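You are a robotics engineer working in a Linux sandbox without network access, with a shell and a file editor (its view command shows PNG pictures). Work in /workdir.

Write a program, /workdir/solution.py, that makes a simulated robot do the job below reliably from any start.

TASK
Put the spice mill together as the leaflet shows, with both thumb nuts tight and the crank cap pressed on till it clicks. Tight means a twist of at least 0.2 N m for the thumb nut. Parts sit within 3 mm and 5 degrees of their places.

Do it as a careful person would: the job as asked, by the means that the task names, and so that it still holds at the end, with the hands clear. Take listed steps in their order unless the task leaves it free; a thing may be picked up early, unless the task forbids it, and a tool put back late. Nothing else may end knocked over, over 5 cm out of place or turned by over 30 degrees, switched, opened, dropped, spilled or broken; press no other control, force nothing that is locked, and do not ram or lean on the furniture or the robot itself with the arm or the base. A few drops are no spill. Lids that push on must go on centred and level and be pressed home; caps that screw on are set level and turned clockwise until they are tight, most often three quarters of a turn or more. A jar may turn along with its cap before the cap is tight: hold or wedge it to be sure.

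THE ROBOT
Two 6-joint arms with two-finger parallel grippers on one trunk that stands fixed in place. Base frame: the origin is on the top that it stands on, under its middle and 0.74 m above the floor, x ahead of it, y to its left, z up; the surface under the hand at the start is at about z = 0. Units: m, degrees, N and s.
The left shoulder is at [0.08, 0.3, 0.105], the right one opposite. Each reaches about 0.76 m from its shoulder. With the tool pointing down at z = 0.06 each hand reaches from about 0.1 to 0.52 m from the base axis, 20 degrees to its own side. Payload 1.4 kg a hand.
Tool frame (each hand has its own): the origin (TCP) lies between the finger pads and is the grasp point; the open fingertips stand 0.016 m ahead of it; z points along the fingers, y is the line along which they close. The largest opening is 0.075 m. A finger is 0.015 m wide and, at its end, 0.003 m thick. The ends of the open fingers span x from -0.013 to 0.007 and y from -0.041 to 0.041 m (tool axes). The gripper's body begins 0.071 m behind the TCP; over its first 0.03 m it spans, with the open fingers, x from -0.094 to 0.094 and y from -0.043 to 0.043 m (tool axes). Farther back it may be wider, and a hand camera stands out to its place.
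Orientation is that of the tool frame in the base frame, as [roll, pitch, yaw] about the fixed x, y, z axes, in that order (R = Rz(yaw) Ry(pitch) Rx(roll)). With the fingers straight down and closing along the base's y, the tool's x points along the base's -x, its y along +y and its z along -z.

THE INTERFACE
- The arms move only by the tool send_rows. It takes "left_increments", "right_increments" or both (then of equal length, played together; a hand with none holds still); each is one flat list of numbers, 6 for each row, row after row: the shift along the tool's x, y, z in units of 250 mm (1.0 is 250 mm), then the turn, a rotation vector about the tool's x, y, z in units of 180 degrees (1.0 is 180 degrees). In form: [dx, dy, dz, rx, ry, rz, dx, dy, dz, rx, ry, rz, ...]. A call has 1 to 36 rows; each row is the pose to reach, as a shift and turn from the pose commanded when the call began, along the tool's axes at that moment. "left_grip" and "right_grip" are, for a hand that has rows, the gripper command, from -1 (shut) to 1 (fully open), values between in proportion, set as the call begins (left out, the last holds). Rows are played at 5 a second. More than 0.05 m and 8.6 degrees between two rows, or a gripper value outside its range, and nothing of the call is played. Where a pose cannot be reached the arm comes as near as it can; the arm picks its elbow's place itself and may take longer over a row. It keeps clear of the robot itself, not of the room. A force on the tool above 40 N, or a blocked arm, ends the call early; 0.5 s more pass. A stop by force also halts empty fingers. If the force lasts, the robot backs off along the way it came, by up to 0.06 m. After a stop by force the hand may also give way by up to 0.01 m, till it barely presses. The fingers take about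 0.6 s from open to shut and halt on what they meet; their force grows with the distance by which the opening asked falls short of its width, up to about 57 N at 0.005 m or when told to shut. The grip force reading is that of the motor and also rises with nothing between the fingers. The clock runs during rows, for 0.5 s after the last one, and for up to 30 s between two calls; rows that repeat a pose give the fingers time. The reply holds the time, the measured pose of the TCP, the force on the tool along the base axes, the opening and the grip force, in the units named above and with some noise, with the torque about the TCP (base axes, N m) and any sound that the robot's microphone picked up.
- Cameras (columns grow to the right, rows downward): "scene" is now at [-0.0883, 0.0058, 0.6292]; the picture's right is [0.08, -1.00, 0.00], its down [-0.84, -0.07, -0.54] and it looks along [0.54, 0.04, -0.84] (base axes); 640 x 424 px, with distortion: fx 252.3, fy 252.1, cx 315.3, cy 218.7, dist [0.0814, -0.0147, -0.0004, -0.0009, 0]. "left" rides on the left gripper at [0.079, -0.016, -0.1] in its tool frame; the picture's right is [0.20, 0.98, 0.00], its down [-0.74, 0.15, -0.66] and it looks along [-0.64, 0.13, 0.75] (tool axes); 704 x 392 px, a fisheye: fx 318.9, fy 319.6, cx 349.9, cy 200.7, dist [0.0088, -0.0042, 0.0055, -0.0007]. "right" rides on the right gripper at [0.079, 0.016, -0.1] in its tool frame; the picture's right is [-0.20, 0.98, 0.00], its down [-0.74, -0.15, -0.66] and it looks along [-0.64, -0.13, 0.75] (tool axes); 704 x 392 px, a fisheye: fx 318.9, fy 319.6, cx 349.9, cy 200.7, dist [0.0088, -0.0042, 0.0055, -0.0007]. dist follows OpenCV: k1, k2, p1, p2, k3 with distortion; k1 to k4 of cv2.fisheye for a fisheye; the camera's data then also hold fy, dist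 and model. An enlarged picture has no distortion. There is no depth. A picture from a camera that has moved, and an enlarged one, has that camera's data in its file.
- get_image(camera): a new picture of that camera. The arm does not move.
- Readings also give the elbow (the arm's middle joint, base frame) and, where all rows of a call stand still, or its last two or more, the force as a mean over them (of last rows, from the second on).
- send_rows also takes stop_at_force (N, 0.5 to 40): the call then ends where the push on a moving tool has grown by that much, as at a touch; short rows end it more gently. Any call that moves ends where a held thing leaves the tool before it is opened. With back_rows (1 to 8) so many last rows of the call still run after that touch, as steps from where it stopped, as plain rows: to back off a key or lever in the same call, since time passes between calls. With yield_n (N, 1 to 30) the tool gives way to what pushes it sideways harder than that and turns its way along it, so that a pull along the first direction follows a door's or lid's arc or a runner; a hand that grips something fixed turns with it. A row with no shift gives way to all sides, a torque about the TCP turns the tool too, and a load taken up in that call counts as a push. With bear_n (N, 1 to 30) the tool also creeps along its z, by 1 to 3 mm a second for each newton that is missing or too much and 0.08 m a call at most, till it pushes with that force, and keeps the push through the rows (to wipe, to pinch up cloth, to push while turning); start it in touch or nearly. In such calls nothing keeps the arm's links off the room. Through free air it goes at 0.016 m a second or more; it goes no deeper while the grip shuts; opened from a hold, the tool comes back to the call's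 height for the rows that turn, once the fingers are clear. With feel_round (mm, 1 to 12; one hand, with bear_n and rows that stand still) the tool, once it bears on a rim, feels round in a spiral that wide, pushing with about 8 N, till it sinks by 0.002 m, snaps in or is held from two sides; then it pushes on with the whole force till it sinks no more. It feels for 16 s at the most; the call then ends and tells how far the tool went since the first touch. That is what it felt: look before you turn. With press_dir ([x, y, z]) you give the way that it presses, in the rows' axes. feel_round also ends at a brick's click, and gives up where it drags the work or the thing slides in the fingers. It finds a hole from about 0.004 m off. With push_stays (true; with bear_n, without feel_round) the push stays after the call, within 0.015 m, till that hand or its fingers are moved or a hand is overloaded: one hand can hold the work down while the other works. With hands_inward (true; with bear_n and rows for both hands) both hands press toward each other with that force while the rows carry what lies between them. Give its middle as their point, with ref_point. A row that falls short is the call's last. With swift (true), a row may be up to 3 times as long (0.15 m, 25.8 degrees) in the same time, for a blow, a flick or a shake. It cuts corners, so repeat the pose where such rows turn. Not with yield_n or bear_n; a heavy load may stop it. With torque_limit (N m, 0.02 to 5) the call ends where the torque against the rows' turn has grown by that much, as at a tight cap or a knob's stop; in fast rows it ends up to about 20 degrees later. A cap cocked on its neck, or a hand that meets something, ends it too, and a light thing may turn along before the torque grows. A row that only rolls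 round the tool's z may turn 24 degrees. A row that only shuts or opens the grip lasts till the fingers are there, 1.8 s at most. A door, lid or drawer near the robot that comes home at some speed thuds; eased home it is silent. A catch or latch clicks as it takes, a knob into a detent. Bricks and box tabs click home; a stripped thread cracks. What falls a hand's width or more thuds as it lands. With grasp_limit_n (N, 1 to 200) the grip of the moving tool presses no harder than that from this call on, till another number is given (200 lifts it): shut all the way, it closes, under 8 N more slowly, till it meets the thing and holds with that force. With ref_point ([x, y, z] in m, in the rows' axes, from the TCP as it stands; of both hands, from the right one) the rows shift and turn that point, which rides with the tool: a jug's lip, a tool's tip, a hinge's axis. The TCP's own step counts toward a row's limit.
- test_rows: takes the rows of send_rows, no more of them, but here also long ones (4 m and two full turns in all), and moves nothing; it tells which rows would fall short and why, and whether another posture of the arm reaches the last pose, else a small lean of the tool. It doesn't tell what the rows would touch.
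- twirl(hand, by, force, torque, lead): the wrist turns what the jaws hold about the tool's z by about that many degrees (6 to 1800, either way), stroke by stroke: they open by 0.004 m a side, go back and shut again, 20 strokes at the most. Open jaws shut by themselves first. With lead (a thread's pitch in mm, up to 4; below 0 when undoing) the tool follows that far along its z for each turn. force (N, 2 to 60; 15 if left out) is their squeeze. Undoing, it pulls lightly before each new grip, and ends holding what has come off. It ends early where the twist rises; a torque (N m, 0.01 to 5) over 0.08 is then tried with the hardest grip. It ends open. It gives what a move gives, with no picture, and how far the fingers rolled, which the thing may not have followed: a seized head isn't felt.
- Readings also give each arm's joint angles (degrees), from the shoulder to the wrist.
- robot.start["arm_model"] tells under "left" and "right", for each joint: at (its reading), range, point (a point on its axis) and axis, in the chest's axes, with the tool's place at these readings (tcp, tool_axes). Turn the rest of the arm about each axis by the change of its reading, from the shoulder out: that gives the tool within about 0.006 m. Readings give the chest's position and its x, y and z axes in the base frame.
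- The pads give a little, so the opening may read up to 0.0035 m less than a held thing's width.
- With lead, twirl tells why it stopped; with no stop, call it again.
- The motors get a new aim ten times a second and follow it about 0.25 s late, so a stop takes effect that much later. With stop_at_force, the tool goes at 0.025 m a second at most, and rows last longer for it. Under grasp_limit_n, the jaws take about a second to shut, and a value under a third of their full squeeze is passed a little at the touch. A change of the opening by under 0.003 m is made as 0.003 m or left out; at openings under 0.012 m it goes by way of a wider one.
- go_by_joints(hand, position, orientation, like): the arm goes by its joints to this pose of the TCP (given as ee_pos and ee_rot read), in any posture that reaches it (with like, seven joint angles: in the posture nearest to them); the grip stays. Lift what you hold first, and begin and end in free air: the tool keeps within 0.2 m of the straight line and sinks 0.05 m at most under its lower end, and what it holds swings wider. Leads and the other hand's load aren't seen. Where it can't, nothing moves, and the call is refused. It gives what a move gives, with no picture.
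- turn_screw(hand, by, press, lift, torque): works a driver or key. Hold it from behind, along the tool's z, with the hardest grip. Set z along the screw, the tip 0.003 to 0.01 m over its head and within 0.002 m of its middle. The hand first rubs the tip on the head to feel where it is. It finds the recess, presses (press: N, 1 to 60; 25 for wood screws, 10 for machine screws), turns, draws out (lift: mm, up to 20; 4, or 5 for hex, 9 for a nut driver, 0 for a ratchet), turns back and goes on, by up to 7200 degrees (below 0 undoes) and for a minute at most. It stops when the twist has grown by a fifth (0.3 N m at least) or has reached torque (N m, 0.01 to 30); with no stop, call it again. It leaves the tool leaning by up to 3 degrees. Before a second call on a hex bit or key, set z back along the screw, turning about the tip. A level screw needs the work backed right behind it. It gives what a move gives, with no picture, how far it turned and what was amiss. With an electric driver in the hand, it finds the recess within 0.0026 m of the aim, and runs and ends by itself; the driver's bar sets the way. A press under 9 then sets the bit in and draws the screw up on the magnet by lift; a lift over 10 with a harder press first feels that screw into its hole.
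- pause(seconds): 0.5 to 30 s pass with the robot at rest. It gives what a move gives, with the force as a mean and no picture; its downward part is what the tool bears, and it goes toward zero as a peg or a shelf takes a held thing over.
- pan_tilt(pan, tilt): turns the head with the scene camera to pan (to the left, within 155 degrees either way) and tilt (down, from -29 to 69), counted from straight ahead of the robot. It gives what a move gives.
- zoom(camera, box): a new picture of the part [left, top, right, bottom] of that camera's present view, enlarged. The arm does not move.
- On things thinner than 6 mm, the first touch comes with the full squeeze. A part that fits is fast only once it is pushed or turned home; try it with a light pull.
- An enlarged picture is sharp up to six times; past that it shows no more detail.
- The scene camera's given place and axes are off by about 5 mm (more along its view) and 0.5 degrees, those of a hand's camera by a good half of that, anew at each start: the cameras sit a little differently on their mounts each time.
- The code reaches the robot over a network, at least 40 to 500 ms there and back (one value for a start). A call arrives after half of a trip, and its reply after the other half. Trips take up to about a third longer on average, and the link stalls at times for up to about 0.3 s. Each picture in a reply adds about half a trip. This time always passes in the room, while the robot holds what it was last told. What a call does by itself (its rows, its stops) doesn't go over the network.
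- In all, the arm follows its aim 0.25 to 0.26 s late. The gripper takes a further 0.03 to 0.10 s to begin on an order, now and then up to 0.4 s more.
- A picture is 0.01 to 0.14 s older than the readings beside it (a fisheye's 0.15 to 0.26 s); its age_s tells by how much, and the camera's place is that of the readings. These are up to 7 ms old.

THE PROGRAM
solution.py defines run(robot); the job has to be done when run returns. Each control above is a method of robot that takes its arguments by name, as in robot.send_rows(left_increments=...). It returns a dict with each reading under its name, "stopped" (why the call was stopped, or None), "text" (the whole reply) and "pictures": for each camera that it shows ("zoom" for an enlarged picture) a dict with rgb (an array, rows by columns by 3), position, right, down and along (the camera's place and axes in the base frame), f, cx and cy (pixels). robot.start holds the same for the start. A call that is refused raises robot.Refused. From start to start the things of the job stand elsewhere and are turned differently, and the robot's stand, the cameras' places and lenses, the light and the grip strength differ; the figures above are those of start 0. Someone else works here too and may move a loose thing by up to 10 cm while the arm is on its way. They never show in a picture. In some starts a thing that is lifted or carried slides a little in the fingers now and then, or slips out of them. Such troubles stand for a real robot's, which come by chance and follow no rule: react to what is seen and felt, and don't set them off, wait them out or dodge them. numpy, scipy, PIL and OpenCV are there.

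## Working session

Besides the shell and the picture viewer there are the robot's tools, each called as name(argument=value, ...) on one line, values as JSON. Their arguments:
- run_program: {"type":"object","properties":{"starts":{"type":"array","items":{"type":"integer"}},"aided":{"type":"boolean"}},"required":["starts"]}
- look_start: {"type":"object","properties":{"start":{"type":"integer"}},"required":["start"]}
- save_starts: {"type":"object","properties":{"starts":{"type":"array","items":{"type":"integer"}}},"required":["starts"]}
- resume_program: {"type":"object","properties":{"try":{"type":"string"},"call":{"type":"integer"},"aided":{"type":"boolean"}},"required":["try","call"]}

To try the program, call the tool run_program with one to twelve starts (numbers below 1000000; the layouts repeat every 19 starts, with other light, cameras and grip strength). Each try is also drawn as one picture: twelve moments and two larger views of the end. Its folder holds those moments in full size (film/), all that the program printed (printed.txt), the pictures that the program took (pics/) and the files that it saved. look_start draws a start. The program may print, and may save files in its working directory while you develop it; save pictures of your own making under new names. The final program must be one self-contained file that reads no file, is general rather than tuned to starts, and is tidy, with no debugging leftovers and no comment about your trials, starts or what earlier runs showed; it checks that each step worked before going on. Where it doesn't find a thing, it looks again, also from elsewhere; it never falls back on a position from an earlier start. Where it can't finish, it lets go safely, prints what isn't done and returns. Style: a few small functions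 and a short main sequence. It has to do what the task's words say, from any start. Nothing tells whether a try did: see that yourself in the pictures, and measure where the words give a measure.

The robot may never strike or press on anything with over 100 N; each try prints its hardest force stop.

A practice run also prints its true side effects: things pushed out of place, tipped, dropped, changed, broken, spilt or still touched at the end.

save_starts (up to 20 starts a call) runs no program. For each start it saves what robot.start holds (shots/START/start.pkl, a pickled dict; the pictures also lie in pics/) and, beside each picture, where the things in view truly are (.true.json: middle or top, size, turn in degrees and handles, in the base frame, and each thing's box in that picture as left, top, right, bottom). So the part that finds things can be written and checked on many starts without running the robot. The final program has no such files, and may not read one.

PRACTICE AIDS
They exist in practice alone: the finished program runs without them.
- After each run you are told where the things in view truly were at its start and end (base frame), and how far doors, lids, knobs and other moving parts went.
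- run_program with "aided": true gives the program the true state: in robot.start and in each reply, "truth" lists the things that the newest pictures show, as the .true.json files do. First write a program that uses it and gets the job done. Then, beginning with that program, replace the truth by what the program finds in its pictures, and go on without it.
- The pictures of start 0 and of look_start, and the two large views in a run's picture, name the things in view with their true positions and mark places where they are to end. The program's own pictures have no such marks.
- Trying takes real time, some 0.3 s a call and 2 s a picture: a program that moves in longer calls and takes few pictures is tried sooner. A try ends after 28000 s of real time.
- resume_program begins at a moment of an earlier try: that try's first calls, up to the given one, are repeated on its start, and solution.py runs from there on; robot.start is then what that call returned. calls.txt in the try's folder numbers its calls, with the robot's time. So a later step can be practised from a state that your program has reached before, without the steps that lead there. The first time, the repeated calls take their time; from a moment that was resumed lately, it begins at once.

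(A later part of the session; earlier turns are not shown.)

```bash
cd /workdir && cat src/e_parts.py src/f_view.py
```

```text
# ---------------------------------------------------------------- the things on the table

STUDS = [(50.9, -50.9), (-50.9, 50.9)]
MILL = Shape([box((-67.7, 67.7), (-67.7, 67.7), (9.7, 73.2)), box((-75.6, 75.6), (-75.6, 75.6), (0, 9.7)),
              box((-12.2, 12.2), (-97.5, 97.5), (0, 2)),
              *[lathe((2.9, 73.2), (2.9, 91.4), (2.1, 93), at=at, sides=16) for at in STUDS]],
             [hexagon(45.1, 60.4, 73.2), rod(5.3, 60.39, 60.4), box((-67.7, -67.69), (-35.2, 35.2), (52.9, 67.8)),
              box((-67.7, 20), (-29.5, 29.5), (9.7, 46.3))], pitch=2.5)
DRAWER = Shape([bevelled((3, 93.3), (-28.6, 28.6), (0, 33.3), 1.4), bevelled((-3, 3), (-32.6, 32.6), (0, 39.3), 1.3),
                apply(pose((-3 * MM, 0, 20.3 * MM), y=-90), lathe((4.9, 0), (8.85, 8), (8.85, 16.1), (5.6, 18.1)))],
               [box((6.4, 89.9), (-25.2, 25.2), (2.8, 33.3))], pitch=2)
RING = Shape([hexagon(44.05, 0, 25.3)], [rod(17.7, 25.29, 25.3)])
SPINDLE = Shape([lathe((12.4, 8), (7.2, 31.8)), rod(6, 31.8, 90), hexagon(8, 90, 100.8),
                 lathe((3.3, 100.8), (3.3, 109), (2.3, 110))], pitch=1)
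HOPPER = Shape([np.vstack([box((-83, 83), (-11.9, 11.9), (0, 2.9)), box((-5, 5), (-35.4, 35.4), (0, 2.9))]),
                lathe((29.9, 2.9), (33.9, 48.1)), rod(10.55, 47.6, 63.1)],
               [rod(3.9, 0, 2.9, (72.1, 0)), rod(3.9, 0, 2.9, (-72.1, 0)), rod(6.2, 63.09, 63.1)], pitch=2)
NUT = Shape([lathe((12.75, 4.8), (12.75, 16.3), (12, 17.6)), rod(7, 0, 4.8)], [rod(3.25, 17.59, 17.6)], pitch=1)
CRANK = Shape([rod(9.93, 0, 10.8), box((0, 73.5), (-5.9, 5.9), (0.6, 4.1)),
               lathe((5.8, 4.1), (10.4, 13.4), (10.4, 27.2), (7.1, 31.6), at=(70, 0))], [hexagon(8.4, 10.79, 10.8)], pitch=1)
CAP = Shape([lathe((8.6, 0), (8.6, 13), (7.6, 15.5), (4.5, 17.1), (0.5, 18))], pitch=1)
PALM = Shape([box((-95, 21), (-60, 60), (-100, -71))], pitch=20)
BLOCK = Shape([box((-30, 30), (-30, 30), (0, 16))], pitch=2)
LEAFLET = Shape([np.vstack([box((0, 2), (-210, 210), (0, 1)), box((90, 92), (-210, 210), (264, 265)),
                            box((191, 193), (-210, 210), (0, 1))])], pitch=6)


@dataclasses.dataclass(eq=False)
class Thing:
    """Something on the table, with its pose. The other fields tell how a part is handled (mm, degrees)."""
    name: str
    shape: Shape
    T: np.ndarray = None
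    seat: np.ndarray = None       # its place in the mill's frame
    entry: tuple = (0, 0, 0)      # from the seat to where it is clear of the mill
    turns: int = 1                # in how many turned positions it is the same
    width: float = 0              # between the fingers
    tips: float = 0               # how low on it the fingertips reach
    headings: tuple = ALL_ROUND   # of the hand on it
    fitted: bool = False


def new_parts():
    def seat(x, y, z, turn=0):
        return pose(np.array([x, y, z]) * MM, z=turn)
    across = tuple(a for a in ALL_ROUND if abs((a + 90) % 180 - 90) <= 45)
    return [Thing("drawer", DRAWER, None, seat(-105.7, 0, 9.7), (-65, 0, 0), 1, 65, 9, (0, 180)),
            Thing("ring burr", RING, None, seat(0, 0, 60.2), (0, 0, 13), 6, 44, 15.5, ALL_ROUND[::4]),
            Thing("spindle", SPINDLE, None, seat(0, 0, 52, -90), (0, 0, 34), 6, 12, 66),
            Thing("hopper", HOPPER, None, seat(0, 0, 73.2, -45), (0, 0, 90), 2, 21, 50),
            *[Thing("thumb nut", NUT, None, seat(*at, 76.1), (0, 0, 18), 24, 26, 4.5) for at in STUDS],
            Thing("crank", CRANK, None, seat(0, 0, 142.3, -90), (0, 0, 20), 1, 20, 2, across),
            Thing("crank cap", CAP, None, seat(0, 0, 153.4), (0, 0, 9), 24, 17, 2)]


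class Room:
    """What a hand must keep clear of: the table, the robot's posts and the things, as boxes."""

    def __init__(self, things):
        posts = [box((0, 120), (y - 55, y + 55), (0, 170)) for y in (300, -300)] + [box((-130, -50), (-40, 40), (0, 700))]
        pieces = [(np.eye(4), corners) for corners in (box((-900, 900), (-900, 900), (-99, 0)), *posts)]
        for thing in things:
            steps = leaflet_steps() if thing.shape is LEAFLET else thing.shape.pieces
            pieces += [(thing.T, corners) for corners in steps]
        self.frames = np.array([inv(T @ pose((c.min(0) + c.max(0)) / 2))[:3] for T, c in pieces], np.float32)
        self.halves = np.array([np.ptp(c, axis=0) / 2 for _, c in pieces], np.float32)

    def gap(self, T, points):
        """The least distance (mm) from the boxes to points given in the frame T."""
        frames = self.frames @ T.astype(np.float32)
        outside = np.maximum(abs(frames[..., :3] @ points.T.astype(np.float32) + frames[..., 3:]) - self.halves[..., None], 0)
        return float(np.sqrt((outside ** 2).sum(1).min())) / MM


def leaflet_steps():
    return [box((z * 0.34, 193), (-210, 210), (0, z + 22)) for z in range(0, 265, 22)]


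@functools.cache
def hand_cloud(side, opening):
    """Points on the fingers (but for their very tips), the gripper and the camera, in the tool frame."""
    reach, camera = max(opening / 2 + 25, 50), -16 * side
    blocks = [box((-95, 15), (-reach, reach), (-100, -58)), box((-85, 0), (-40, 40), (-200, -100)),
              box((15, 96), (camera - 20, camera + 20), (-130, -82))]
    tips = fingers(opening).cloud
    return np.vstack([tips[tips[:, 2] < 12 * MM] - (0, 0, 4 * MM), *[skin(corners, 15) for corners in blocks]])


# ---------------------------------------------------------------- seeing

def camera_pose(picture):
    T = pose(picture["position"])
    T[:3, :3] = Rotation.from_matrix(np.array([picture["right"], picture["down"], picture["along"]]).T).as_matrix()
    return T


class View:
    """A picture with its camera; finds the edges of shapes in it."""

    def __init__(self, picture, T, blinds=()):
        self.data, self.rgb, self.blinds, self.maps = picture, picture["rgb"], list(blinds), {}
        self.T, self.eye, self.f = T, T[:3, 3], picture["f"]
        self.size = np.array(self.rgb.shape[1::-1])
        tone = np.log(cv2.GaussianBlur(self.rgb.astype(np.float32), (0, 0), 1.0) + 20)
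        tone += 0.7 * (tone - tone.mean(2, keepdims=True))
        self.slopes = [cv2.Sobel(tone, -1, dx, 1 - dx, scale=1 / 8) for dx in (1, 0)]
        self.faint = max(0.012, 3 * np.median(norm(self.slopes[0][::4, ::4], axis=2)))

    def pixels(self, points):
        c, k = apply(inv(self.T), points), self.data.get("dist")
        flat = c[..., :2] / np.maximum(c[..., 2:], 1e-4)
        r = norm(flat, axis=-1, keepdims=True) + 1e-9
        if self.data.get("model") == "fisheye":
            flat *= np.arctan(r) / r * np.polyval([*k[3::-1], 1], np.arctan(r) ** 2)
        elif k is not None:
            flat *= np.polyval([k[4], k[1], k[0], 1], np.minimum(r, 2) ** 2)
        return flat * [self.f, self.data.get("fy", self.f)] + [self.data["cx"], self.data["cy"]]

    def inside(self, uv, border=3):
        return ((uv > border) & (uv < self.size - border)).all(-1)

    def edges(self, shape, T, others=(), most=500):
        """The shape's edge points that show in the picture, their pixels and their normals there."""
        points, along = shape.outline(T, self.eye, [*self.blinds, *others])
        uv = self.pixels(apply(T, points))
        normal = unit(self.pixels(apply(T, points + along * 1e-4)) - uv)[:, ::-1] * (1, -1)
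        keep = np.flatnonzero(self.inside(uv))
        keep = keep[np.linspace(0, len(keep), min(most, len(keep)), endpoint=False).astype(int)]
        return points[keep], uv[keep], normal[keep]

    def contrast(self, uv, normal):
        """How steeply the colour changes across edges with these normals at these pixels."""
        gx, gy = (cv2.remap(g, uv.astype(np.float32), None, cv2.INTER_LINEAR) for g in self.slopes)
        nx, ny = normal[:, 0, None, None], normal[:, 1, None, None]
        return np.maximum(norm(gx * nx + gy * ny, axis=2) - 0.7 * norm(gy * nx - gx * ny, axis=2), 0)

    def match(self, uv, normal, blur):
        """For each edge point, the offset to the likeliest picture edge near it and the trust in that."""
        offsets = np.arange(-int(3 * blur + 2), int(3 * blur + 3))
        line = uv[:, None] + offsets[:, None] * normal[:, None]
        g = sum(self.contrast(line + s * normal[:, None, ::-1] * (1, -1), normal) for s in (-1.5, 0, 1.5)) / 3
        before, g, after = g[:, :-2], g[:, 1:-1], g[:, 2:]
        place = offsets[1:-1] + np.clip(0.5 * (before - after) / (before + after - 2 * g - 1e-9), -0.5, 0.5)
        trust = ((g > before) & (g >= after)) * g ** 2 / (g ** 2 + self.faint ** 2) * np.exp(-0.5 * (place / blur) ** 2)
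        rows, best = np.arange(len(uv)), (trust * np.sqrt(g)).argmax(1)
        return place[rows, best], trust[rows, best]

    def windows(self, step, n):
        """Coarse maps of the edges in eight directions, as windows of n cells to each side."""
        if step not in self.maps:
            across = [norm(self.slopes[0] * math.cos(a) + self.slopes[1] * math.sin(a), axis=2) for a in np.arange(8) * np.pi / 8]
            clean = [cv2.dilate(np.maximum(across[k] - 0.7 * across[k - 4], 0), np.ones((step | 1, step | 1))) for k in range(8)]
            self.maps[step] = np.array([cv2.GaussianBlur((g / (g + 2 * self.faint))[::step, ::step], (0, 0), 0.8) for g in clean])
        padded = np.pad(self.maps[step], ((0, 0), (n, n + 1), (n, n + 1)))
        return np.lib.stride_tricks.sliding_window_view(padded, (2 * n + 1, 2 * n + 1), (1, 2))

    def search(self, shape, poses, reach, others=(), level=False):
        """Slides each pose by up to reach (mm) across the picture to where it fits best; gives them best first."""
        scale = self.f * MM / norm(apply(poses[0], shape.middle) - self.eye)
        step = max(1, int(np.ceil(reach * scale / 24)), int(0.6 * scale))
        n, found = int(reach * scale / step) + 1, []
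        windows = self.windows(step, n)
        for T in poses:
            points, uv, normal = self.edges(shape, T, others, most=200)
            bins = np.round(np.arctan2(normal[:, 1], normal[:, 0]) * 8 / np.pi).astype(int) % 8
            u, v = np.round(uv / step).astype(int).T
            scores = windows[bins, v, u].sum(0) / max(len(uv), 20)
            middle = apply(T, points.mean(0) if len(points) else shape.middle)
            goal = self.pixels(middle) + (np.array(np.unravel_index(scores.argmax(), scores.shape))[::-1] - n) * step
            ways = np.eye(3)[:2] if level else np.linalg.svd([middle - self.eye])[2][1:]
            for _ in range(2):
                here = self.pixels(middle)
                move = np.linalg.lstsq((self.pixels(middle + MM * ways) - here).T / MM, goal - here, rcond=None)[0] @ ways
                middle, T = middle + move, pose(move) @ T
            found.append((scores.max(), T))
        return [T for _, T in sorted(found, key=lambda pair: -pair[0])]

    def fit(self, shape, T, prior, doubt, frame, others=(), slack=2.0):
        """The pose near T that lays the shape's edges on the picture's, and the share of them that agree.

        doubt tells how far the prior pose may be off along (mm) and about (degrees) the axes of the frame."""
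        stiffness = 1 / (np.array(doubt) * UNITS + 1e-7)
        first = max(2.0, slack * MM * self.f / norm(apply(T, shape.middle) - self.eye))
        for blur in np.r_[np.geomspace(first, 1.5, 6), 1.5, 1.5]:
            points, uv, normal = self.edges(shape, T, others)
            if len(points) < 12:
                return T, 0.0
            offset, trust = self.match(uv, normal, blur)
            local = apply(inv(frame) @ T, points)
            rates = np.array([((self.pixels(apply(frame @ twist(d * 1e-5), local)) - uv) * normal).sum(1) for d in np.eye(6)]).T / 1e-5
            step, drift = np.zeros(6), untwist(inv(frame) @ T @ inv(prior) @ frame)
            for _ in range(4):
                weight = np.sqrt(trust / (1 + (2 * (offset - rates @ step) / blur) ** 2) * min(1, 60 / len(uv))) / (0.5 * blur)
                step = np.linalg.lstsq(np.vstack([rates * weight[:, None], np.diag(stiffness)]),
                                       np.r_[offset * weight, -drift * stiffness], rcond=None)[0]
            T = frame @ twist(step) @ inv(frame) @ T
        return T, trust.mean()

    def locate(self, shape, prior, doubt, frame=None, others=(), guesses=12, fits=3):
        """Like fit, but from the best of several guesses within the doubt."""
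        frame = prior if frame is None else frame
        spread = np.array(doubt) * UNITS
        poses = [frame @ twist(d * spread) @ inv(frame) @ prior for d in SCATTER[:guesses]]
        reach = 2 * max(doubt[:3]) + 2
        starts = self.search(shape, poses, reach, others, level=doubt[2] == 0)[:fits] + [prior]
        slack = min(3.0, 0.06 * shape.radius / MM + 0.3)
        results = [self.fit(shape, T, prior, doubt, frame, others, slack) for T in starts]
        return max(results, key=lambda result: result[1])


UNITS = np.repeat([MM, np.pi / 180], 3)
SCATTER = np.vstack([np.zeros(6), np.random.default_rng(0).uniform(-1.2, 1.2, (99, 6))])
```

```bash
cd /workdir && cat src/g_arm.py
```

```text
# ---------------------------------------------------------------- an arm

class Arm:
    """An arm with its fingers and camera. Poses and joint angles are the true ones, as far as they are known."""

    def __init__(self, robot, name):
        self.robot, self.name, self.side = robot, name, 1 if name == "left" else -1
        self.usual_offset, self.offset, self.slack, self.motors = np.zeros((4, 6))
        self.part, self.hold = None, None
        self.lag = np.array([[-0.4, -1.65, -1.15, -1.3, -1.0, -0.95], [0.4, 1.3, 0.9, 1.2, 1.0, 1.0]])
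        self.read(robot.start)
        self.sent = self.reading
        self.mount = self.given_mount = inv(self.reading) @ camera_pose(robot.start["pictures"][name])
        self.lens = View(robot.start["pictures"][name], self.mount)

    def read(self, reply):
        self.reply = reply
        self.reading = pose(reply[self.name + "_ee_pos"], *reply[self.name + "_ee_rot"])
        self.opening = reply[self.name + "_grip_width"] / MM
        self.force = np.array(reply[self.name + "_wrist_force"])
        motors = np.delete(reply[self.name + "_joint angles"], 2)
        self.slack, self.motors = np.clip(self.slack - (motors - self.motors), -BACKLASH, BACKLASH), motors
        if reply.get("stopped"):
            self.sent = self.reading

    @property
    def q(self):
        return inverse(self.side, self.reading) + self.offset + self.slack

    @property
    def T(self):
        return forward(self.side, self.q)

    @property
    def aim(self):
        return inverse(self.side, self.sent) + self.offset

    def jump(self, q):
        """Goes by the robot's own joint move, after which the commanded pose is known for sure."""
        T = forward(self.side, q - self.offset)
        self.read(self.robot.go_by_joints(hand=self.name, position=T[:3, 3].tolist(),
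                                          orientation=Rotation.from_matrix(T[:3, :3]).as_euler("xyz", degrees=True).tolist()))
        self.sent = T

    def play(self, aims, pace=1.0, opening=None, **options):
        """Leads the joints through these aims, in rows of up to pace times 35 mm or 7 degrees."""
        last, rows = self.aim - self.offset, []
        for aim in np.clip(np.array(aims) - self.offset, LOW + 0.5, HIGH - 0.5):
            change = apart(forward(self.side, last), forward(self.side, aim), (0, 0, 0))
            count = int(max(norm(change[:3]) / 35, norm(change[3:]) / 7, abs(aim - last).max() / 7) / pace) + 1
            rows += [forward(self.side, q) for q in np.linspace(last, aim, count + 1)[1:]]
            last = aim
        if opening is not None:
            options[self.name + "_grip"] = float(np.clip(opening / 37.5 - 1, -1, 1))
        for k in range(0, len(rows), 36):
            steps = [untwist(inv(self.sent) @ T) / np.repeat([0.25, np.pi], 3) for T in rows[k:k + 36]]
            self.sent = rows[k:k + 36][-1]
            if DEBUG: before = self.motors
            self.read(self.robot.send_rows(**{self.name + "_increments": np.ravel(steps).tolist()}, **options))
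            if DEBUG: laglog(self, before, aims)
            if self.reply["stopped"]:
                return False
        return True

    def lead(self, change):
        """How far ahead of the joints to aim so that they make this change against their friction."""
        way = np.clip(change / 0.15, -1, 1)
        return self.lag.mean(0) + way * ((self.lag[1] - self.lag[0]) / 2 + BACKLASH) - (1 - abs(way)) * self.slack

    def travel(self, q, **options):
        return self.play([q + self.lead(q - self.q)] * 2, **options)

    def adapt(self, before, way):
        """Learns by how much the joints that have just moved stay behind their aims."""
        for j in np.flatnonzero((self.motors - before) * way > 0.15):
            row = int(way[j] > 0)
            self.lag[row, j] += 0.4 * (self.aim[j] - self.offset[j] - self.motors[j] - self.lag[row, j])

    def follow(self, poses, **options):
        """Moves the tool through these poses, one a row."""
        path, before = np.array([inverse(self.side, T) for T in (self.T, *poses)]), self.motors
        leads = self.lead(np.diff(path, axis=0))
        done = self.play([path[0] + 0.7 * leads[0], *(path[1:] + leads), *[path[-1] + leads[-1]] * 2], **options)
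        if done and norm(self.T[:3, 3] - poses[-1][:3, 3]) < min(5 * MM, 0.4 * norm((poses[-1] - forward(self.side, path[0]))[:3, 3])):
            self.adapt(before, np.sign(path[-1] - path[-2]) * (abs(path[-1] - path[-2]) > 0.15))
        return done

    def glide(self, T, step=8, **options):
        """Moves the tool along a straight line, by about step mm a row."""
        change = untwist(inv(self.T) @ T)
        count = int(max(norm(change[:3]) / MM, 2 * np.degrees(norm(change[3:]))) / step) + 1
        return self.follow([self.T @ twist(change * (k + 1) / count) for k in range(count)], **options)

    def best_nudge(self, T, point, within):
        """The change of as few joints as will do to bring the tool to a pose."""
        error, rates = apart(self.T, T, point) / within, jacobian(self.side, self.q, point) / np.array(within)[:, None]
        changes = [np.linalg.lstsq(rates * chosen, error, rcond=None)[0] * chosen for chosen in SUBSETS]
        return min(changes, key=lambda d: ((error - rates @ d) ** 2).sum() + ((rates * (d != 0) * JITTER) ** 2).sum())

    def settle(self, T, point=(0, 0, 0), within=(1, 1, 1, 1, 1, 1), tries=6):
        """Nudges the joints until a point of the tool is at its place within so many mm and degrees."""
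        extra = np.zeros(6)
        for _ in range(tries):
            if (abs(apart(self.T, T, point)) < within).all():
                break
            change, before = self.best_nudge(T, point, within), self.motors
            if DEBUG > 1: print('   settle', apart(self.T, T, point), 'want', change, end=' ')
            way = np.sign(change)
            aim = self.q + change + self.lead(way) + way * extra
            self.play([(self.aim + aim) / 2, aim, aim])
            extra = np.where((self.motors - before) * way > 0.15, 0, extra + 0.15 * abs(way))
            self.adapt(before, way)
            if DEBUG > 1: print('got', self.motors - before)

    def press(self, force, point, shake=0.0):
        """Pushes a point of the tool with a force (N), shaking the joints loose by so many degrees if asked."""
        torques = np.degrees(jacobian(self.side, self.q, point)[:3].T * MM) @ force
        aim = self.q + self.lag.mean(0) + torques / STIFFNESS
        swing = np.sign(shake) * (self.lag[1] - self.lag[0]) / 2 + shake * np.array([0.3, 0, 0, 1, 1, 2])
        shakes = [aim + swing * np.cos(phase + np.array([0, 0, 0, 1.6, 0, 0.8])) * (1, 0, 0, 1, 1, 1) for phase in np.arange(16) * np.pi / 4]
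        return self.play([(self.aim + aim) / 2, aim, *(shakes if shake else [aim] * 2), aim])

    def grip(self, opening, **options):
        self.play([self.aim] * 5, opening=opening, **options)

    def cloud(self):
        points = hand_cloud(self.side, int(np.ceil(self.opening / 5)) * 5)
        return np.vstack([points, apply(self.hold, self.part.shape.cloud)]) if self.part else points

    def look(self, at=None, radius=0.0):
        """A picture from the hand; enlarged round a place, if one is given."""
        if at is None:
            picture = self.robot.get_image(camera=self.name)["pictures"][self.name]
        else:
            at = apply(inv(self.T), at)
            half = np.clip(self.lens.f * radius / norm(at - self.lens.eye), 59, 195)
            u, v = np.clip(self.lens.pixels(at), half + np.array([90, 0]), self.lens.size - half - (90, 0))
            picture = self.robot.zoom(camera=self.name, box=[int(x) for x in (u - half, v - half, u + half, v + half)])["pictures"]["zoom"]
        if DEBUG: self.crept = apart(self.reading, camera_pose(picture) @ inv(self.given_mount), (0, 0, 0))
        self.reading = camera_pose(picture) @ inv(self.given_mount)
        return View(picture, self.T @ self.mount, [(fingers(round(self.opening)), self.T), (PALM, self.T)])

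    def align_camera(self):
        """Finds the camera's true place on the hand from where it sees the fingertips."""
        view, tips = self.look(self.T[:3, 3], 0.052), fingers(round(self.opening, 1))
        view.blinds = []
        T, share = view.locate(tips, self.T, (3, 3, 3, 0.1, 0.1, 0.4))
        if DEBUG: print('mount', self.name, untwist(inv(self.T) @ T) / UNITS, round(share, 2))
        self.mount = inv(T) @ self.T @ self.mount
        self.lens.T, self.lens.eye = self.mount, self.mount[:3, 3]

    def learn(self, seen, known):
        """Corrects the joint angles from a thing that was seen at one pose and is known to be at another."""
        self.offset = self.offset + inverse(self.side, known @ inv(seen) @ self.T) - self.q


JITTER = np.array([0.1, 0.2, 0.25, 0.18, 0.1, 0.1])
BACKLASH = np.array([0.17, 0, 0, 0, 0.15, 0.12])
SUBSETS = np.array(list(itertools.product((0, 1), repeat=6)))[1:]
STIFFNESS = np.radians([80, 80, 80, 10, 10, 10])
REST = np.array([5, -25, 75, 60, 90, 0.0])
```

```bash
cd /workdir && cat src/h_plan.py src/i_bench.py
```

```text
# ---------------------------------------------------------------- choosing how to take a part

TILTS = (0, 8, 16, 24, 32, 40, 48)


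def moved(T, x=0.0, y=0.0, z=0.0):
    """The pose shifted along the base axes (mm)."""
    return pose(np.array([x, y, z]) * MM) @ T


def grip_on(part, heading, tilt):
    """The tool's pose in the part's frame."""
    height = part.tips + 5 * math.cos(math.radians(tilt)) + 7 * math.sin(math.radians(tilt))
    return hand_down((0, 0, height * MM), heading, tilt) @ pose((1.5 * MM, 0, -10.5 * MM))


def gape(part):
    return min(75, part.width + 20)


def joint_room(arm, T):
    """How far (degrees) the joints are from their limits at a tool pose."""
    q = inverse(arm.side, T) - arm.offset
    return min((q - LOW).min(), (HIGH - q).min(), (155 - q[2]) / 2)


def ease(arm, room, poses, opening):
    """How well the tool poses suit the arm: above 0 they can be done, and 10 is ample."""
    joints = min(joint_room(arm, T) for T in poses) - 2
    if joints < 0:
        return joints
    cloud = hand_cloud(arm.side, opening)
    return min(10, 1.5 * joints, min(room.gap(T, cloud) for T in poses) - 3)


def ease_table(arm, room, part, T, entry=None):
    """The ease of taking the part at T, or of fitting it there from the entry, for each tilt and heading."""
    table = np.full((len(TILTS), len(ALL_ROUND)), -99.0)
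    for (i, tilt), (j, heading) in itertools.product(enumerate(TILTS), enumerate(ALL_ROUND)):
        tool = T @ grip_on(part, heading, tilt)
        if entry is None:
            poses = [tool, moved(tool, z=25), tool @ pose((0, 0, -35 * MM))]
        else:
            poses = [tool, moved(tool, *entry), moved(tool, *np.add(entry, (0, 0, 8)))]
        table[i, j] = ease(arm, room, poses, gape(part) if entry is None else min(75, part.width + 10))
        table[i, j] -= 0.12 * tilt + 0.01 * abs(inverse(arm.side, tool)[5])
    return table


def pair_up(part, taking, leaving, turns):
    """The best (ease, tilt, heading, turn) for a part that may be left turned by any of the turns."""
    options = [(min(a, b) + 0.2 * (a + b), tilt, heading, turn)
               for i, tilt in enumerate(TILTS) for heading in part.headings for turn in turns
               for a, b in [(taking[i, heading // 15], leaving[i, (heading + turn) // 15 % 24])]]
    return max(options)


def vantages(arm, room, point):
    """Tool poses, well clear of everything, from which the hand's camera has the point in view."""
    poses = []
    for yaw, tilt, distance in itertools.product(ALL_ROUND[::2], (0, 20, 40), (0.21, 0.29)):
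        R = hand_down((0, 0, 0), yaw, tilt)
        T = pose(point - apply(R, arm.lens.eye + distance * unit(np.array([-0.42, 0.1 * arm.side, 0.9])))) @ R
        if joint_room(arm, T) > 6 and room.gap(T, hand_cloud(arm.side, 75)) > 40:
            poses.append(T)
    return poses


def route(arm, room, goal):
    """Joint waypoints to the goal that keep clear of the room; the shoulder lifts the arm as far as that takes."""
    cloud, start, up = arm.cloud(), arm.q, np.array([0, -1, 0, 0, 0, 0])
    ends = [min(25, 0.7 * room.gap(forward(arm.side, q), cloud)) for q in (start, goal)]
    best, best_margin = None, -np.inf
    for lifts in sorted(itertools.product((0, 8, 16, 28, 45), repeat=2), key=sum):
        way = [start, start + lifts[0] * up, goal + lifts[1] * up, goal]
        path = np.vstack([np.linspace(a, b, int(abs(b - a).max() / 2.5) + 2) for a, b in zip(way, way[1:])])
        needs = np.min([end + 2.5 * abs(path - q).max(1) for end, q in zip(ends, (start, goal))], axis=0).clip(0, 25)
        margin = min(room.gap(forward(arm.side, q), cloud) - need for q, need in zip(path, needs))
        if margin >= 0:
            return way[1:]
        if margin > best_margin:
            best, best_margin = way[1:], margin
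    if DEBUG: print('route margin', best_margin)
    return best


# ---------------------------------------------------------------- the bench: looking, moving, taking

class Bench:
    def __init__(self, robot):
        self.robot, self.arms = robot, [Arm(robot, "left"), Arm(robot, "right")]
        self.parts = new_parts()
        self.mill, self.block, self.leaflet = Thing("mill", MILL), Thing("block", BLOCK), Thing("leaflet", LEAFLET)

    def things(self, *but):
        held = [arm.part for arm in self.arms]
        return [t for t in (self.mill, self.block, self.leaflet, *self.parts) if t.T is not None and t not in (*but, *held)]

    def room(self, *but):
        return Room(self.things(*but))

    def blinds(self, thing, arm=None):
        """The shapes that may hide the thing."""
        middle = apply(thing.T, thing.shape.middle)
        near = [(t.shape, t.T) for t in self.things(thing, self.leaflet)
                if norm(apply(t.T, t.shape.middle) - middle) < t.shape.radius + thing.shape.radius + 0.06]
        return near + ([(arm.part.shape, arm.T @ arm.hold)] if arm and arm.part not in (None, thing) else [])

    def go(self, arm, T=None, **options):
        """Moves an arm round the things to a tool pose, or to its resting place."""
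        arm.offset = arm.usual_offset
        goal = REST if T is None else inverse(arm.side, T)
        way = route(arm, self.room(), goal)
        points = [arm.q] + [q for q, after in zip(way, way[1:]) if abs(q - after).max() > 0.1] + [goal]
        aims = [b + arm.lead(b - a) for a, b in zip(points, points[1:]) if abs(b - a).max() > 0.1]
        if aims and not arm.play(aims + aims[-1:], **options):
            raise Trouble(f"the {arm.name} arm was stopped on its way: {arm.reply['stopped']}")

    def sight(self, arm, doubt=(2, 2, 2, 0.6, 0.6, 0.6)):
        """Finds where the hand truly is from its view of the mill."""
        rough, arm.offset = doubt[0] > 5, arm.usual_offset
        view = arm.look() if rough else arm.look(apply(self.mill.T, (0, 0, 0.075)), 0.11)
        T, share = view.locate(MILL, self.mill.T, doubt, arm.T, self.blinds(self.mill, arm), *((100, 6) if rough else ()))
        if DEBUG: print(f'  sight {share:.2f}', apart(arm.T, self.mill.T @ inv(T) @ arm.T, (0, 0, 0)), snap(view, [(MILL, T, self.blinds(self.mill, arm))], 'sight'))
        if share > 0.55:
            arm.learn(T, self.mill.T)
        return share > 0.55

    def sample_views(self, arm):
        """Looks at the mill from postures far apart; gives their joint readings and the mill's pose in the tool frame."""
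        poses, samples = vantages(arm, self.room(), apply(self.mill.T, (0, 0, 0.06))), []
        while poses and len(samples) < 4:
            tried = [q for q, _ in samples] or [np.array([0, 0, 200, 0, 90, 0])]
            poses.sort(key=lambda T: min(norm((inverse(arm.side, T) - q) * (1, 2, 2, 1, 1, 0.5)) for q in tried))
            self.go(arm, poses.pop(), opening=75)
            if self.sight(arm, (14, 14, 8, 4, 4, 4)):
                arm.usual_offset = arm.offset
                if self.sight(arm):
                    samples.append((arm.q - arm.offset, inv(arm.T) @ self.mill.T))
        self.go(arm)
        if len(samples) < 2:
            raise Trouble(f"the {arm.name} hand does not see the mill")
        return samples

    def calibrate(self):
        """Finds the errors of the joint readings, and by how much the scene camera misplaces things."""
        def misfit(x):
            mill = moved(self.mill.T, *x[12:14]) @ pose(z=x[14])
            errors = [apart(mill, forward(arm.side, q + offset) @ seen, (0, 0, 0.06)) / (1, 1, 1, 0.4, 0.4, 0.4)
                      for arm, offset, views in zip(self.arms, (x[:6], x[6:12]), samples) for q, seen in views]
            return np.r_[np.ravel(errors), x / np.r_[(1, 0.6, 0.6, 3, 3, 3) * 2, 12, 12, 1]]
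        samples = [self.sample_views(arm) for arm in self.arms]
        x = least_squares(misfit, np.zeros(15), loss="soft_l1", f_scale=2).x
        if DEBUG: print('calib', x, 'rms', np.sqrt((misfit(x)[:-15] ** 2).mean()))
        self.arms[0].usual_offset, self.arms[1].usual_offset = x[:6], x[6:12]
        self.scene_fix = moved(self.mill.T, *x[12:14]) @ pose(z=x[14]) @ inv(self.mill.T)
        for thing in self.things():
            thing.T = self.scene_fix @ thing.T

    def spot(self, arm, part, doubt):
        """Finds a part anew from the hand, near where it is thought to be."""
        view = arm.look(apply(part.T, part.shape.middle), part.shape.radius + 2 * doubt[0] * MM)
        T, share = view.locate(part.shape, part.T, doubt, others=self.blinds(part, arm))
        if DEBUG: print(f'  spot {part.name} {share:.2f}', apart(part.T, T, (0, 0, 0)), snap(view, [(part.shape, T, self.blinds(part, arm))], 'spot'))
        if share > 0.45:
            part.T = T
        return share > 0.45

    def check_hold(self, arm, doubt=(1.5, 0.5, 1.5, 0.7, 1.5, 0.7)):
        """Measures how the part sits in the fingers."""
        part = arm.part
        if abs(arm.opening - part.width) > 4.5:
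            raise Trouble(f"the {part.name} is not in the fingers")
        view = arm.look(apply(arm.T @ arm.hold, part.shape.middle), part.shape.radius + 8 * MM)
        T, share = view.locate(part.shape, arm.T @ arm.hold, doubt, arm.T @ pose((0, 0, 0.01)))
        if DEBUG: print(f'  hold {part.name} {arm.opening:.1f} {share:.2f}', untwist(inv(arm.T) @ T @ inv(arm.hold)) / UNITS, snap(view, [(part.shape, T, ())], 'hold'))
        if share < 0.4:
            raise Trouble(f"the {part.name} sits askew in the fingers")
        arm.hold = inv(arm.T) @ T

    def take(self, arm, part, grip):
        self.go(arm, part.T @ grip @ pose((0, 0, -45 * MM)), opening=gape(part))
        if not self.spot(arm, part, (10, 10, 5, 1, 1, 4)):
            raise Trouble(f"the {part.name} is not where it was")
        arm.glide(part.T @ grip @ pose((0, 0, -12 * MM)))
        if not self.spot(arm, part, (2, 2, 2, 0.7, 0.7, 1)):
            raise Trouble(f"the {part.name} is not where it was")
        arm.glide(part.T @ grip, step=4)
        arm.settle(part.T @ grip, (0, 0, 0.01), (1, 1, 1, 1.2, 1.2, 1.5))
        arm.grip(0)
        arm.part, arm.hold = part, inv(arm.T) @ part.T
        arm.hold[1, 3] -= apply(arm.hold, (0, 0, (part.tips + 5) * MM))[1]
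        arm.glide(moved(arm.T, z=25), step=5)
        self.check_hold(arm)

    def release(self, arm):
        part, arm.part = arm.part, None
        part.T = arm.T @ arm.hold
        arm.play([arm.q + arm.lead(np.zeros(6))], opening=min(75, part.width + 12))
        arm.grip(min(75, part.width + 12))
        arm.glide(arm.T @ pose((0, 0, -35 * MM)))

    def align(self, arm, T, within=(0.4, 0.4, 1, 1, 1, 1), point=(0, 0, 0), rounds=5):
        """Brings a point of the held part to its place in a pose near the mill, by eye."""
        for _ in range(rounds):
            self.check_hold(arm)
            self.sight(arm)
            at = apply(arm.hold, point)
            error = apart(arm.T, T @ inv(arm.hold), at)
            if DEBUG: print('  align', error)
            if (abs(error) < np.multiply(within, 1.3)).all():
                break
            if abs(error).max() > 4:
                arm.glide(T @ inv(arm.hold), step=4)
            arm.settle(T @ inv(arm.hold), at, within)

    def advance(self, arm, T, way, stride=6):
        """Moves the held part along a way to a pose, in short strides; tells how far (mm) from there it is held up."""
        def left():
            return (T - arm.T @ arm.hold)[:3, 3] @ way / MM
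        stalls = 0
        while left() > 1.2 and stalls < 3:
            before, step = left(), min(left(), stride)
            arm.glide(moved(T, *(way * (step - before))) @ inv(arm.hold), step=3)
            if DEBUG: print('   advance', round(before - step, 1), apart(T, arm.T @ arm.hold, (0, 0, 0)), arm.force)
            if before - left() < 0.5 * step and left() > 1.2:
                arm.press(way * (4 + 2 * stalls), arm.hold[:3, 3], shake=0.5)
                if DEBUG: print('   shake', apart(T, arm.T @ arm.hold, (0, 0, 0)), arm.force)
                T = pose((arm.T @ arm.hold - T)[:3, 3] + way * left() * MM) @ T
                stalls += 1 if before - left() > 1.5 else 2
        return left()
```

```bash
cd /workdir && cat exp/common.py mk.sh; for i in 7 8 9 10 11; do echo "#### e$i"; cat exp/e$i.py; done
```

```text
import pickle,time
DEBUG=1
np.set_printoptions(precision=2,suppress=True,linewidth=200)
SN=[0]
say=print
LOG=open('log.txt','w')
def print(*a,**k): say(*a,**k,file=LOG,flush=True)
def snap(v,items,tag):
    im=v.rgb[...,::-1].copy()
    for shape,T,others in items:
        p,uv,n=v.edges(shape,T,others,most=1500)
        if len(uv):
            o,t=v.match(uv,n,1.5)
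            for u,tt in zip(uv,t): cv2.circle(im,tuple(int(x) for x in u*16),14,(0,255,0) if tt>.3 else (0,0,255),-1,cv2.LINE_AA,4)
    SN[0]+=1; cv2.imwrite(f'd{SN[0]:03d}_{tag}.jpg',im); return f'#{SN[0]}'
NAME={'mill drawer':0,'ring burr':1,'burr spindle':2,'brass hopper':3,'thumb nut':4,'mill crank':6,'crank cap':7}
MILLY={0:.18,1:-.069,2:-.12,3:-.02,4:-.02,5:.031,6:.03,8:-.069,9:.18,10:.03,11:-.02,12:-.02,13:-.02,14:-.069,15:-.069,16:-.07,17:.18,18:-.02}
def tpose(t):
    n=t['name']; c=t['centre']; T=pose((c[0],c[1],max(t['foot_top_z'][0],0)),z=t['yaw'])
    if n=='mill drawer': return T@pose(z=90)@pose((-0.034,0,0))
    if n in('ring burr','burr spindle'): return T@pose(z=90)
    if n=='mill crank': return T@pose((-0.0355,0,0))
    if n=='leaflet': return T@pose(z=90)@pose((-0.096,0,0))
    return T
def truth_in(b,truth):
    nut=0
    for t in truth:
        if t['name'] in NAME:
            k=NAME[t['name']]
            if k==4: k+=nut; nut+=1
            b.parts[k].T=tpose(t)
        elif t['name']=='spindle block': b.block.T=tpose(t)
        elif t['name']=='leaflet': b.leaflet.T=tpose(t)
def show_truth(b,*names):
    r=b.robot.get_image(camera='scene')
    for t in r.get('truth',[]):
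        if t['name'] in names: print('TRUTH',t['name'],apply(inv(b.mill.T),t['centre'])*1000,t['yaw'],t.get('tilt'),t['foot_top_z'])
def wake(robot):
    b=Bench(robot)
    for a in b.arms:
        a.play([[a.q[0],0,88,75,90,0]]); a.jump(np.array([5,-5,88,75,90,0.])); a.travel(REST)
        a.align_camera()
    robot.pan_tilt(pan=0,tilt=58); r=robot.get_image(camera='scene'); truth_in(b,robot.start['truth']); truth_in(b,r['truth'])
    v=View(r['pictures']['scene'],camera_pose(r['pictures']['scene']))
    T=v.search(MILL,[pose((.3255,0.03,0))],170,level=True)[0]; T,q=v.locate(MILL,T,(10,10,0,0,0,3)); print('mill',T[:2,3]*1000,heading(T),q)
    b.mill.T=T
    d=pose((T[0,3]-(.3255 if T[0,3]>.3 else .275),0,0))
    for t in b.things(b.mill): t.T=d@t.T
    b.calibrate()
    return b
def plan(b,part):
    seat=b.mill.T@part.seat; room=b.room(part); opts=[]
    for a in b.arms:
        o=pair_up(part,ease_table(a,room,part,part.T),ease_table(a,room,part,seat,seat[:3,:3]@inv(part.seat)[:3,:3]@part.entry),range(0,360,360//part.turns)); opts.append((o,a.name,a))
    print('plan',part.name,[o[:2] for o in opts])
    (e,tilt,head,turn),_,a=max(opts)
    return a,grip_on(part,head,tilt),seat@pose(z=turn)
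class Tap:
    def __init__(s,robot,n=0): s.r=robot; s.n=n; s.start=robot.start; s.Refused=robot.Refused
    def __getattr__(s,k):
        f=getattr(s.r,k)
        def g(**kw):
            s.n+=1; r=f(**kw); s.last=r
            t=r['text']
            if r.get('stopped'): print('   STOP',s.n,r['stopped'])
            for key in r:
                if 'sound' in key and r[key]: print('   SOUND',s.n,r[key])
            return r
        return g
def save(b,tag):
    st=dict(n=b.robot.n,things=[{k:v for k,v in vars(t).items() if k in('T','fitted')} for t in (b.mill,b.block,b.leaflet,*b.parts)],
      arms=[{k:(b.parts.index(v) if k=='part' and v else v.data if k=='lens' else {} if k=='reply' else v) for k,v in vars(a).items() if k!='robot'} for a in b.arms],
      rest={k:v for k,v in vars(b).items() if k not in('robot','arms','parts','mill','block','leaflet')})
    pickle.dump(st,open(f'ck_{tag}.pkl','wb')); print('CHECKPOINT',tag,b.robot.n)
def load(robot,run,tag):
    import glob
    st=pickle.load(open(glob.glob(f'/workdir/runs/{run}*/ck_{tag}.pkl')[0],'rb'))
    b=Bench.__new__(Bench); b.robot=Tap(robot,st['n']); b.parts=new_parts(); vars(b).update(st['rest'])
    b.mill, b.block, b.leaflet = Thing("mill", MILL), Thing("block", BLOCK), Thing("leaflet", LEAFLET)
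    for t,d in zip((b.mill,b.block,b.leaflet,*b.parts),st['things']): vars(t).update(d)
    b.arms=[]
    for d in st['arms']:
        a=Arm.__new__(Arm); vars(a).update(d); a.robot=b.robot; a.lens=View(d['lens'],a.mount); a.part=None if d['part'] is None else b.parts[d['part']]; b.arms.append(a); a.given_mount=getattr(a,'given_mount',None) if hasattr(a,'given_mount') else GM(a,robot)
    return b

LAG=open('lag.txt','w')
def laglog(a,before,aims):
    import sys
    say(sys._getframe(2).f_code.co_name,a.side,a.part.name.replace(' ','_') if a.part else '-',*np.r_[before,a.motors,a.aim-a.offset,a.force].round(2),file=LAG,flush=True)
def collect(b,part,tag,n=3,radius=None):
    log=[]; holder=next((a for a in b.arms if a.part is part),None)
    T0=holder.T@holder.hold if holder else part.T
    pt=apply(T0,part.shape.middle); radius=radius or part.shape.radius+.008
    def shot(a):
        if b.sight(a,(3,3,3,1,1,1)):
            v=a.look(pt,radius); snap(v,[(part.shape,T0,())],tag)
            log.append((v.data,v.T,[(x.T,x.opening) for x in b.arms]))
    if holder: shot(holder)
    for a in b.arms:
        if a is holder: continue
        mid=(pt+apply(b.mill.T,(0,0,.07)))/2
        P=[T for T in vantages(a,b.room(),mid) if not holder or (min(norm(apply(T,p)-apply(holder.T,r)) for p in ((0,0,0),(.08,0,-.1),(-.05,0,-.1)) for r in ((0,0,0),(.08,0,-.1),(-.05,0,-.1),(-.04,0,-.2)))>.13 and (T[1,3]-holder.T[1,3])*a.side>.0)]
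        done=[]
        for k in range(n):
            if not P: break
            P.sort(key=lambda T:min([norm((T@a.mount)[:3,3]-d) for d in done] or [-T[2,3]])); T=P.pop(); done.append((T@a.mount)[:3,3])
            b.go(a,T); shot(a)
        b.go(a)
    pickle.dump((log,T0,[(t.name,t.T) for t in b.things(part,b.leaflet)]),open(f'views_{tag}.pkl','wb'))
DOWN=np.array([0,0,-1.])

def GM(a,robot):
    d=pickle.load(open('/workdir/shots/3/start.pkl','rb'))
    return inv(pose(d[a.name+'_ee_pos'],*d[a.name+'_ee_rot']))@camera_pose(d['pictures'][a.name])
#!/bin/bash
cat "$@" > /workdir/solution.py
#### e7
DOWN=np.array([0,0,-1.])
def run(robot):
    b=wake(Tap(robot)); save(b,'wake')
    part=b.parts[0]
    a,grip,seat=plan(b,part)
    b.take(a,part,grip)
    b.go(a,seat@pose((-0.075,0,0.010))@inv(a.hold))
    b.align(a,seat@pose((-0.0595,0,0.008),y=1.5),(1.5,.5,1.5,1,1,1),(0.093,0,0))
    b.align(a,seat@pose((-0.0595,0,0.002),y=1.5),(1.5,.5,2,1,1,1),(0.093,0,0),rounds=1)
    print(b.advance(a,seat@pose((-0.04,0,0.002),y=1.5),seat[:3,0],7))
    print(b.advance(a,seat@pose((0,0,0.001)),seat[:3,0],14))
    b.release(a)
    tip=Thing('tip',CAP,tips=13); T=seat@pose((0.006,0,0)); room=b.room(part)
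    t=ease_table(a,room,tip,T,-T[:3,0]*50); i,j=np.unravel_index(t.argmax(),t.shape); g=grip_on(tip,ALL_ROUND[j],TILTS[i])
    b.go(a,T@pose((-0.05,0,0))@g,opening=0); b.sight(a)
    for x in (-40,-20,0,6,12):
        a.glide(T@pose((x*MM,0,0))@g,step=4); print(x,apart(T@g,a.T,(0,0,0)),a.force)
    a.glide(T@pose((-0.03,0,0))@g); part.T=seat@pose((.035,0,0)); b.go(a); save(b,'drawer')
    part=b.parts[1]; a,grip,seat=plan(b,part); b.take(a,part,grip)
    b.go(a,moved(seat,z=25)@inv(a.hold)); b.align(a,moved(seat,z=16)); print(b.advance(a,moved(seat,z=-2),DOWN)); b.release(a); b.go(a); save(b,'ring')
    part=b.parts[2]; a,grip,seat=plan(b,part); b.take(a,part,grip); save(b,'spindle_up')
    b.go(a,moved(seat,z=45)@inv(a.hold)); b.align(a,moved(seat,z=37)); save(b,'spindle_over')
    o=b.arms[a is b.arms[0]]; pt=apply(a.T@a.hold,(0,0,0.04)); P=vantages(o,b.room(),pt); T=max(P,key=lambda T:-abs(T[1,3]-o.side*.2)-T[2,3]); b.go(o,T); snap(o.look(pt,.07),[],'side'); b.go(o)
    show_truth(b,'ring burr','burr spindle','mill drawer')
#### e8
def run(robot):
    b=load(robot,'024','spindle_over'); a=b.arms[0]; part=b.parts[2]; seat=b.mill.T@part.seat@pose(z=300)
    collect(b,part,'spindle',2)
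    a.hold=pose((-.002,0,.002))@a.hold
    b.sight(a); a.glide(moved(seat,z=11)@inv(a.hold),step=4); b.sight(a); a.settle(moved(seat,z=11)@inv(a.hold),a.hold[:3,3],(.4,.4,1.5,1,1,3)); b.sight(a)
    print(apart(seat,a.T@a.hold,(0,0,0)))
    print(b.advance(a,moved(seat,z=-2),DOWN)); b.release(a); b.go(a); show_truth(b,'burr spindle'); save(b,'spindle')
    collect(b,part,'spindle2',2)
    part=b.parts[3]; collect(b,part,'hopper0',2)
    a,grip,seat=plan(b,part); b.take(a,part,grip); save(b,'hopper_up')
    b.go(a,moved(seat,z=100)@inv(a.hold)); b.check_hold(a); b.sight(a)
    a.glide(moved(seat,z=50)@inv(a.hold)); b.check_hold(a); b.sight(a); save(b,'hopper_over'); snap(a.look(),[],'full')
    collect(b,part,'hopper',2)
#### e9
def run(robot):
    b=load(robot,'025','hopper_up'); a=b.arms[1]; part=b.parts[3]; seat=b.mill.T@part.seat@pose(z=180); b.parts[2].T=b.mill.T@b.parts[2].seat
    b.go(a,moved(seat,z=100)@inv(a.hold)); b.sight(a); a.glide(moved(seat,z=62)@inv(a.hold))
    b.align(a,moved(seat,z=58),(.5,.5,2,.7,.7,1),(0,0,.04))
    print(b.advance(a,moved(seat,z=23),DOWN,8)); b.check_hold(a); b.sight(a); print(apart(seat,a.T@a.hold,(0,0,0)))
    print(b.advance(a,moved(seat,z=-1),DOWN)); b.check_hold(a); b.sight(a); print(apart(seat,a.T@a.hold,(0,0,0)))
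    b.release(a); b.go(a); show_truth(b,'burr spindle','brass hopper'); save(b,'hopper')
    part.T=seat; collect(b,part,'hopper2',2)
    part=b.parts[4]; a,grip,seat=plan(b,part); b.take(a,part,grip); save(b,'nut_up')
    b.go(a,moved(seat,z=35)@inv(a.hold)); b.align(a,moved(seat,z=22),(.4,.4,1,.7,.7,20)); save(b,'nut_over')
    collect(b,part,'nut',3)
#### e10
def run(robot):
    b=load(robot,'026','nut_over'); a=b.arms[1]; part=b.parts[4]; seat=b.mill.T@part.seat; seat=seat@pose(z=heading(inv(seat)@a.T@a.hold))
    for k in range(2): b.sight(a); print('crept',a.crept)
    room=b.room(part)
    print([(t,round(ease(a,room,[seat@pose(z=t)@inv(a.hold),moved(seat,z=18)@pose(z=t)@inv(a.hold)],35),1)) for t in range(-180,180,15)])
    b.align(a,moved(seat,z=20),(.4,.4,1,.7,.7,20))
    a.grip(0,grasp_limit_n=15); print(b.robot.last['text'])
    print(b.advance(a,moved(seat,z=8),DOWN,4)); b.check_hold(a); b.sight(a); print(apart(seat,a.T@a.hold,(0,0,0))); show_truth(b,'thumb nut'); save(b,'nut_on')
    z=(a.T@a.hold-seat)[2,3]/MM
    a.follow([moved(seat,z=z-3)@pose(z=-t)@inv(a.hold) for t in range(0,61,6)],torque_limit=.3); print(b.robot.last['text'],apart(seat,a.T@a.hold,(0,0,0)))
    for k in range(8):
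        a.grip(36); a.follow([moved(seat,z=z)@pose(z=t)@inv(a.hold) for t in range(-60,46,6)]); 
        part.T=moved(seat,z=z); a.part=None; b.spot(a,part,(1.5,1.5,1.5,1,1,.1)); print(k,'nut',apart(seat,part.T,(0,0,0))[:5],'hand',apart(seat,a.T@a.hold,(0,0,0))[:5])
        a.grip(0); a.follow([moved(seat,z=z-2)@pose(z=-t)@inv(a.hold) for t in range(-45,61,6)],torque_limit=.3); r=b.robot.last; print('   ',r['right_wrist_torque'],r['right_grasp_force'],a.opening,a.aim-a.q,apart(seat,a.T@a.hold,(0,0,0)))
    a.grip(36); show_truth(b,'thumb nut'); save(b,'nut_run')
#### e11
def run(robot):
    b=load(robot,'027','nut_run'); a=b.arms[1]; part=b.parts[4]; seat=b.mill.T@part.seat; seat=seat@pose(z=heading(inv(seat)@a.T@a.hold)+57)
    def st(tag):
        r=b.robot.last; print(tag,'tq',r['right_wrist_torque'],'F',r['right_grasp_force'],a.opening,'lag',a.aim-a.q,apart(seat,a.T@a.hold,(0,0,0)),r['stopped'])
    z=4.5
    for k in range(22):
        a.grip(36); a.follow([moved(seat,z=z+.5)@pose(z=t)@inv(a.hold) for t in range(-60,46,6)])
        if k%4==0:
            part.T=moved(seat,z=z); b.spot(a,part,(1.5,1.5,1.5,1,1,.1)); print(k,'nut',apart(seat,part.T,(0,0,0))[:5])
        a.grip(0); ok=a.follow([moved(seat,z=z-1)@pose(z=-t)@inv(a.hold) for t in range(-45,61,6)],torque_limit=.2); st(k); z=max(.5,z-.28)
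        if not ok: break
    print(b.robot.last['text'].split('\n')[:3],b.robot.last['text'].split('\n')[-3:]); show_truth(b,'thumb nut'); save(b,'nut_down')
    a.grip(36); a.follow([moved(seat,z=1)@pose(z=t)@inv(a.hold) for t in np.linspace(heading(inv(seat)@a.T@a.hold),0,12)]); st('open')
    a.grip(0,grasp_limit_n=200); st('shut'); 
    for k in range(14):
        T=a.T; a.play([inverse(a.side,a.T@a.hold@pose(z=-2-k)@inv(a.hold))+a.lag.mean(0)]*4); st(k); show_truth(b,'thumb nut') if k%2 else 0
    a.grip(36); show_truth(b,'thumb nut')
```

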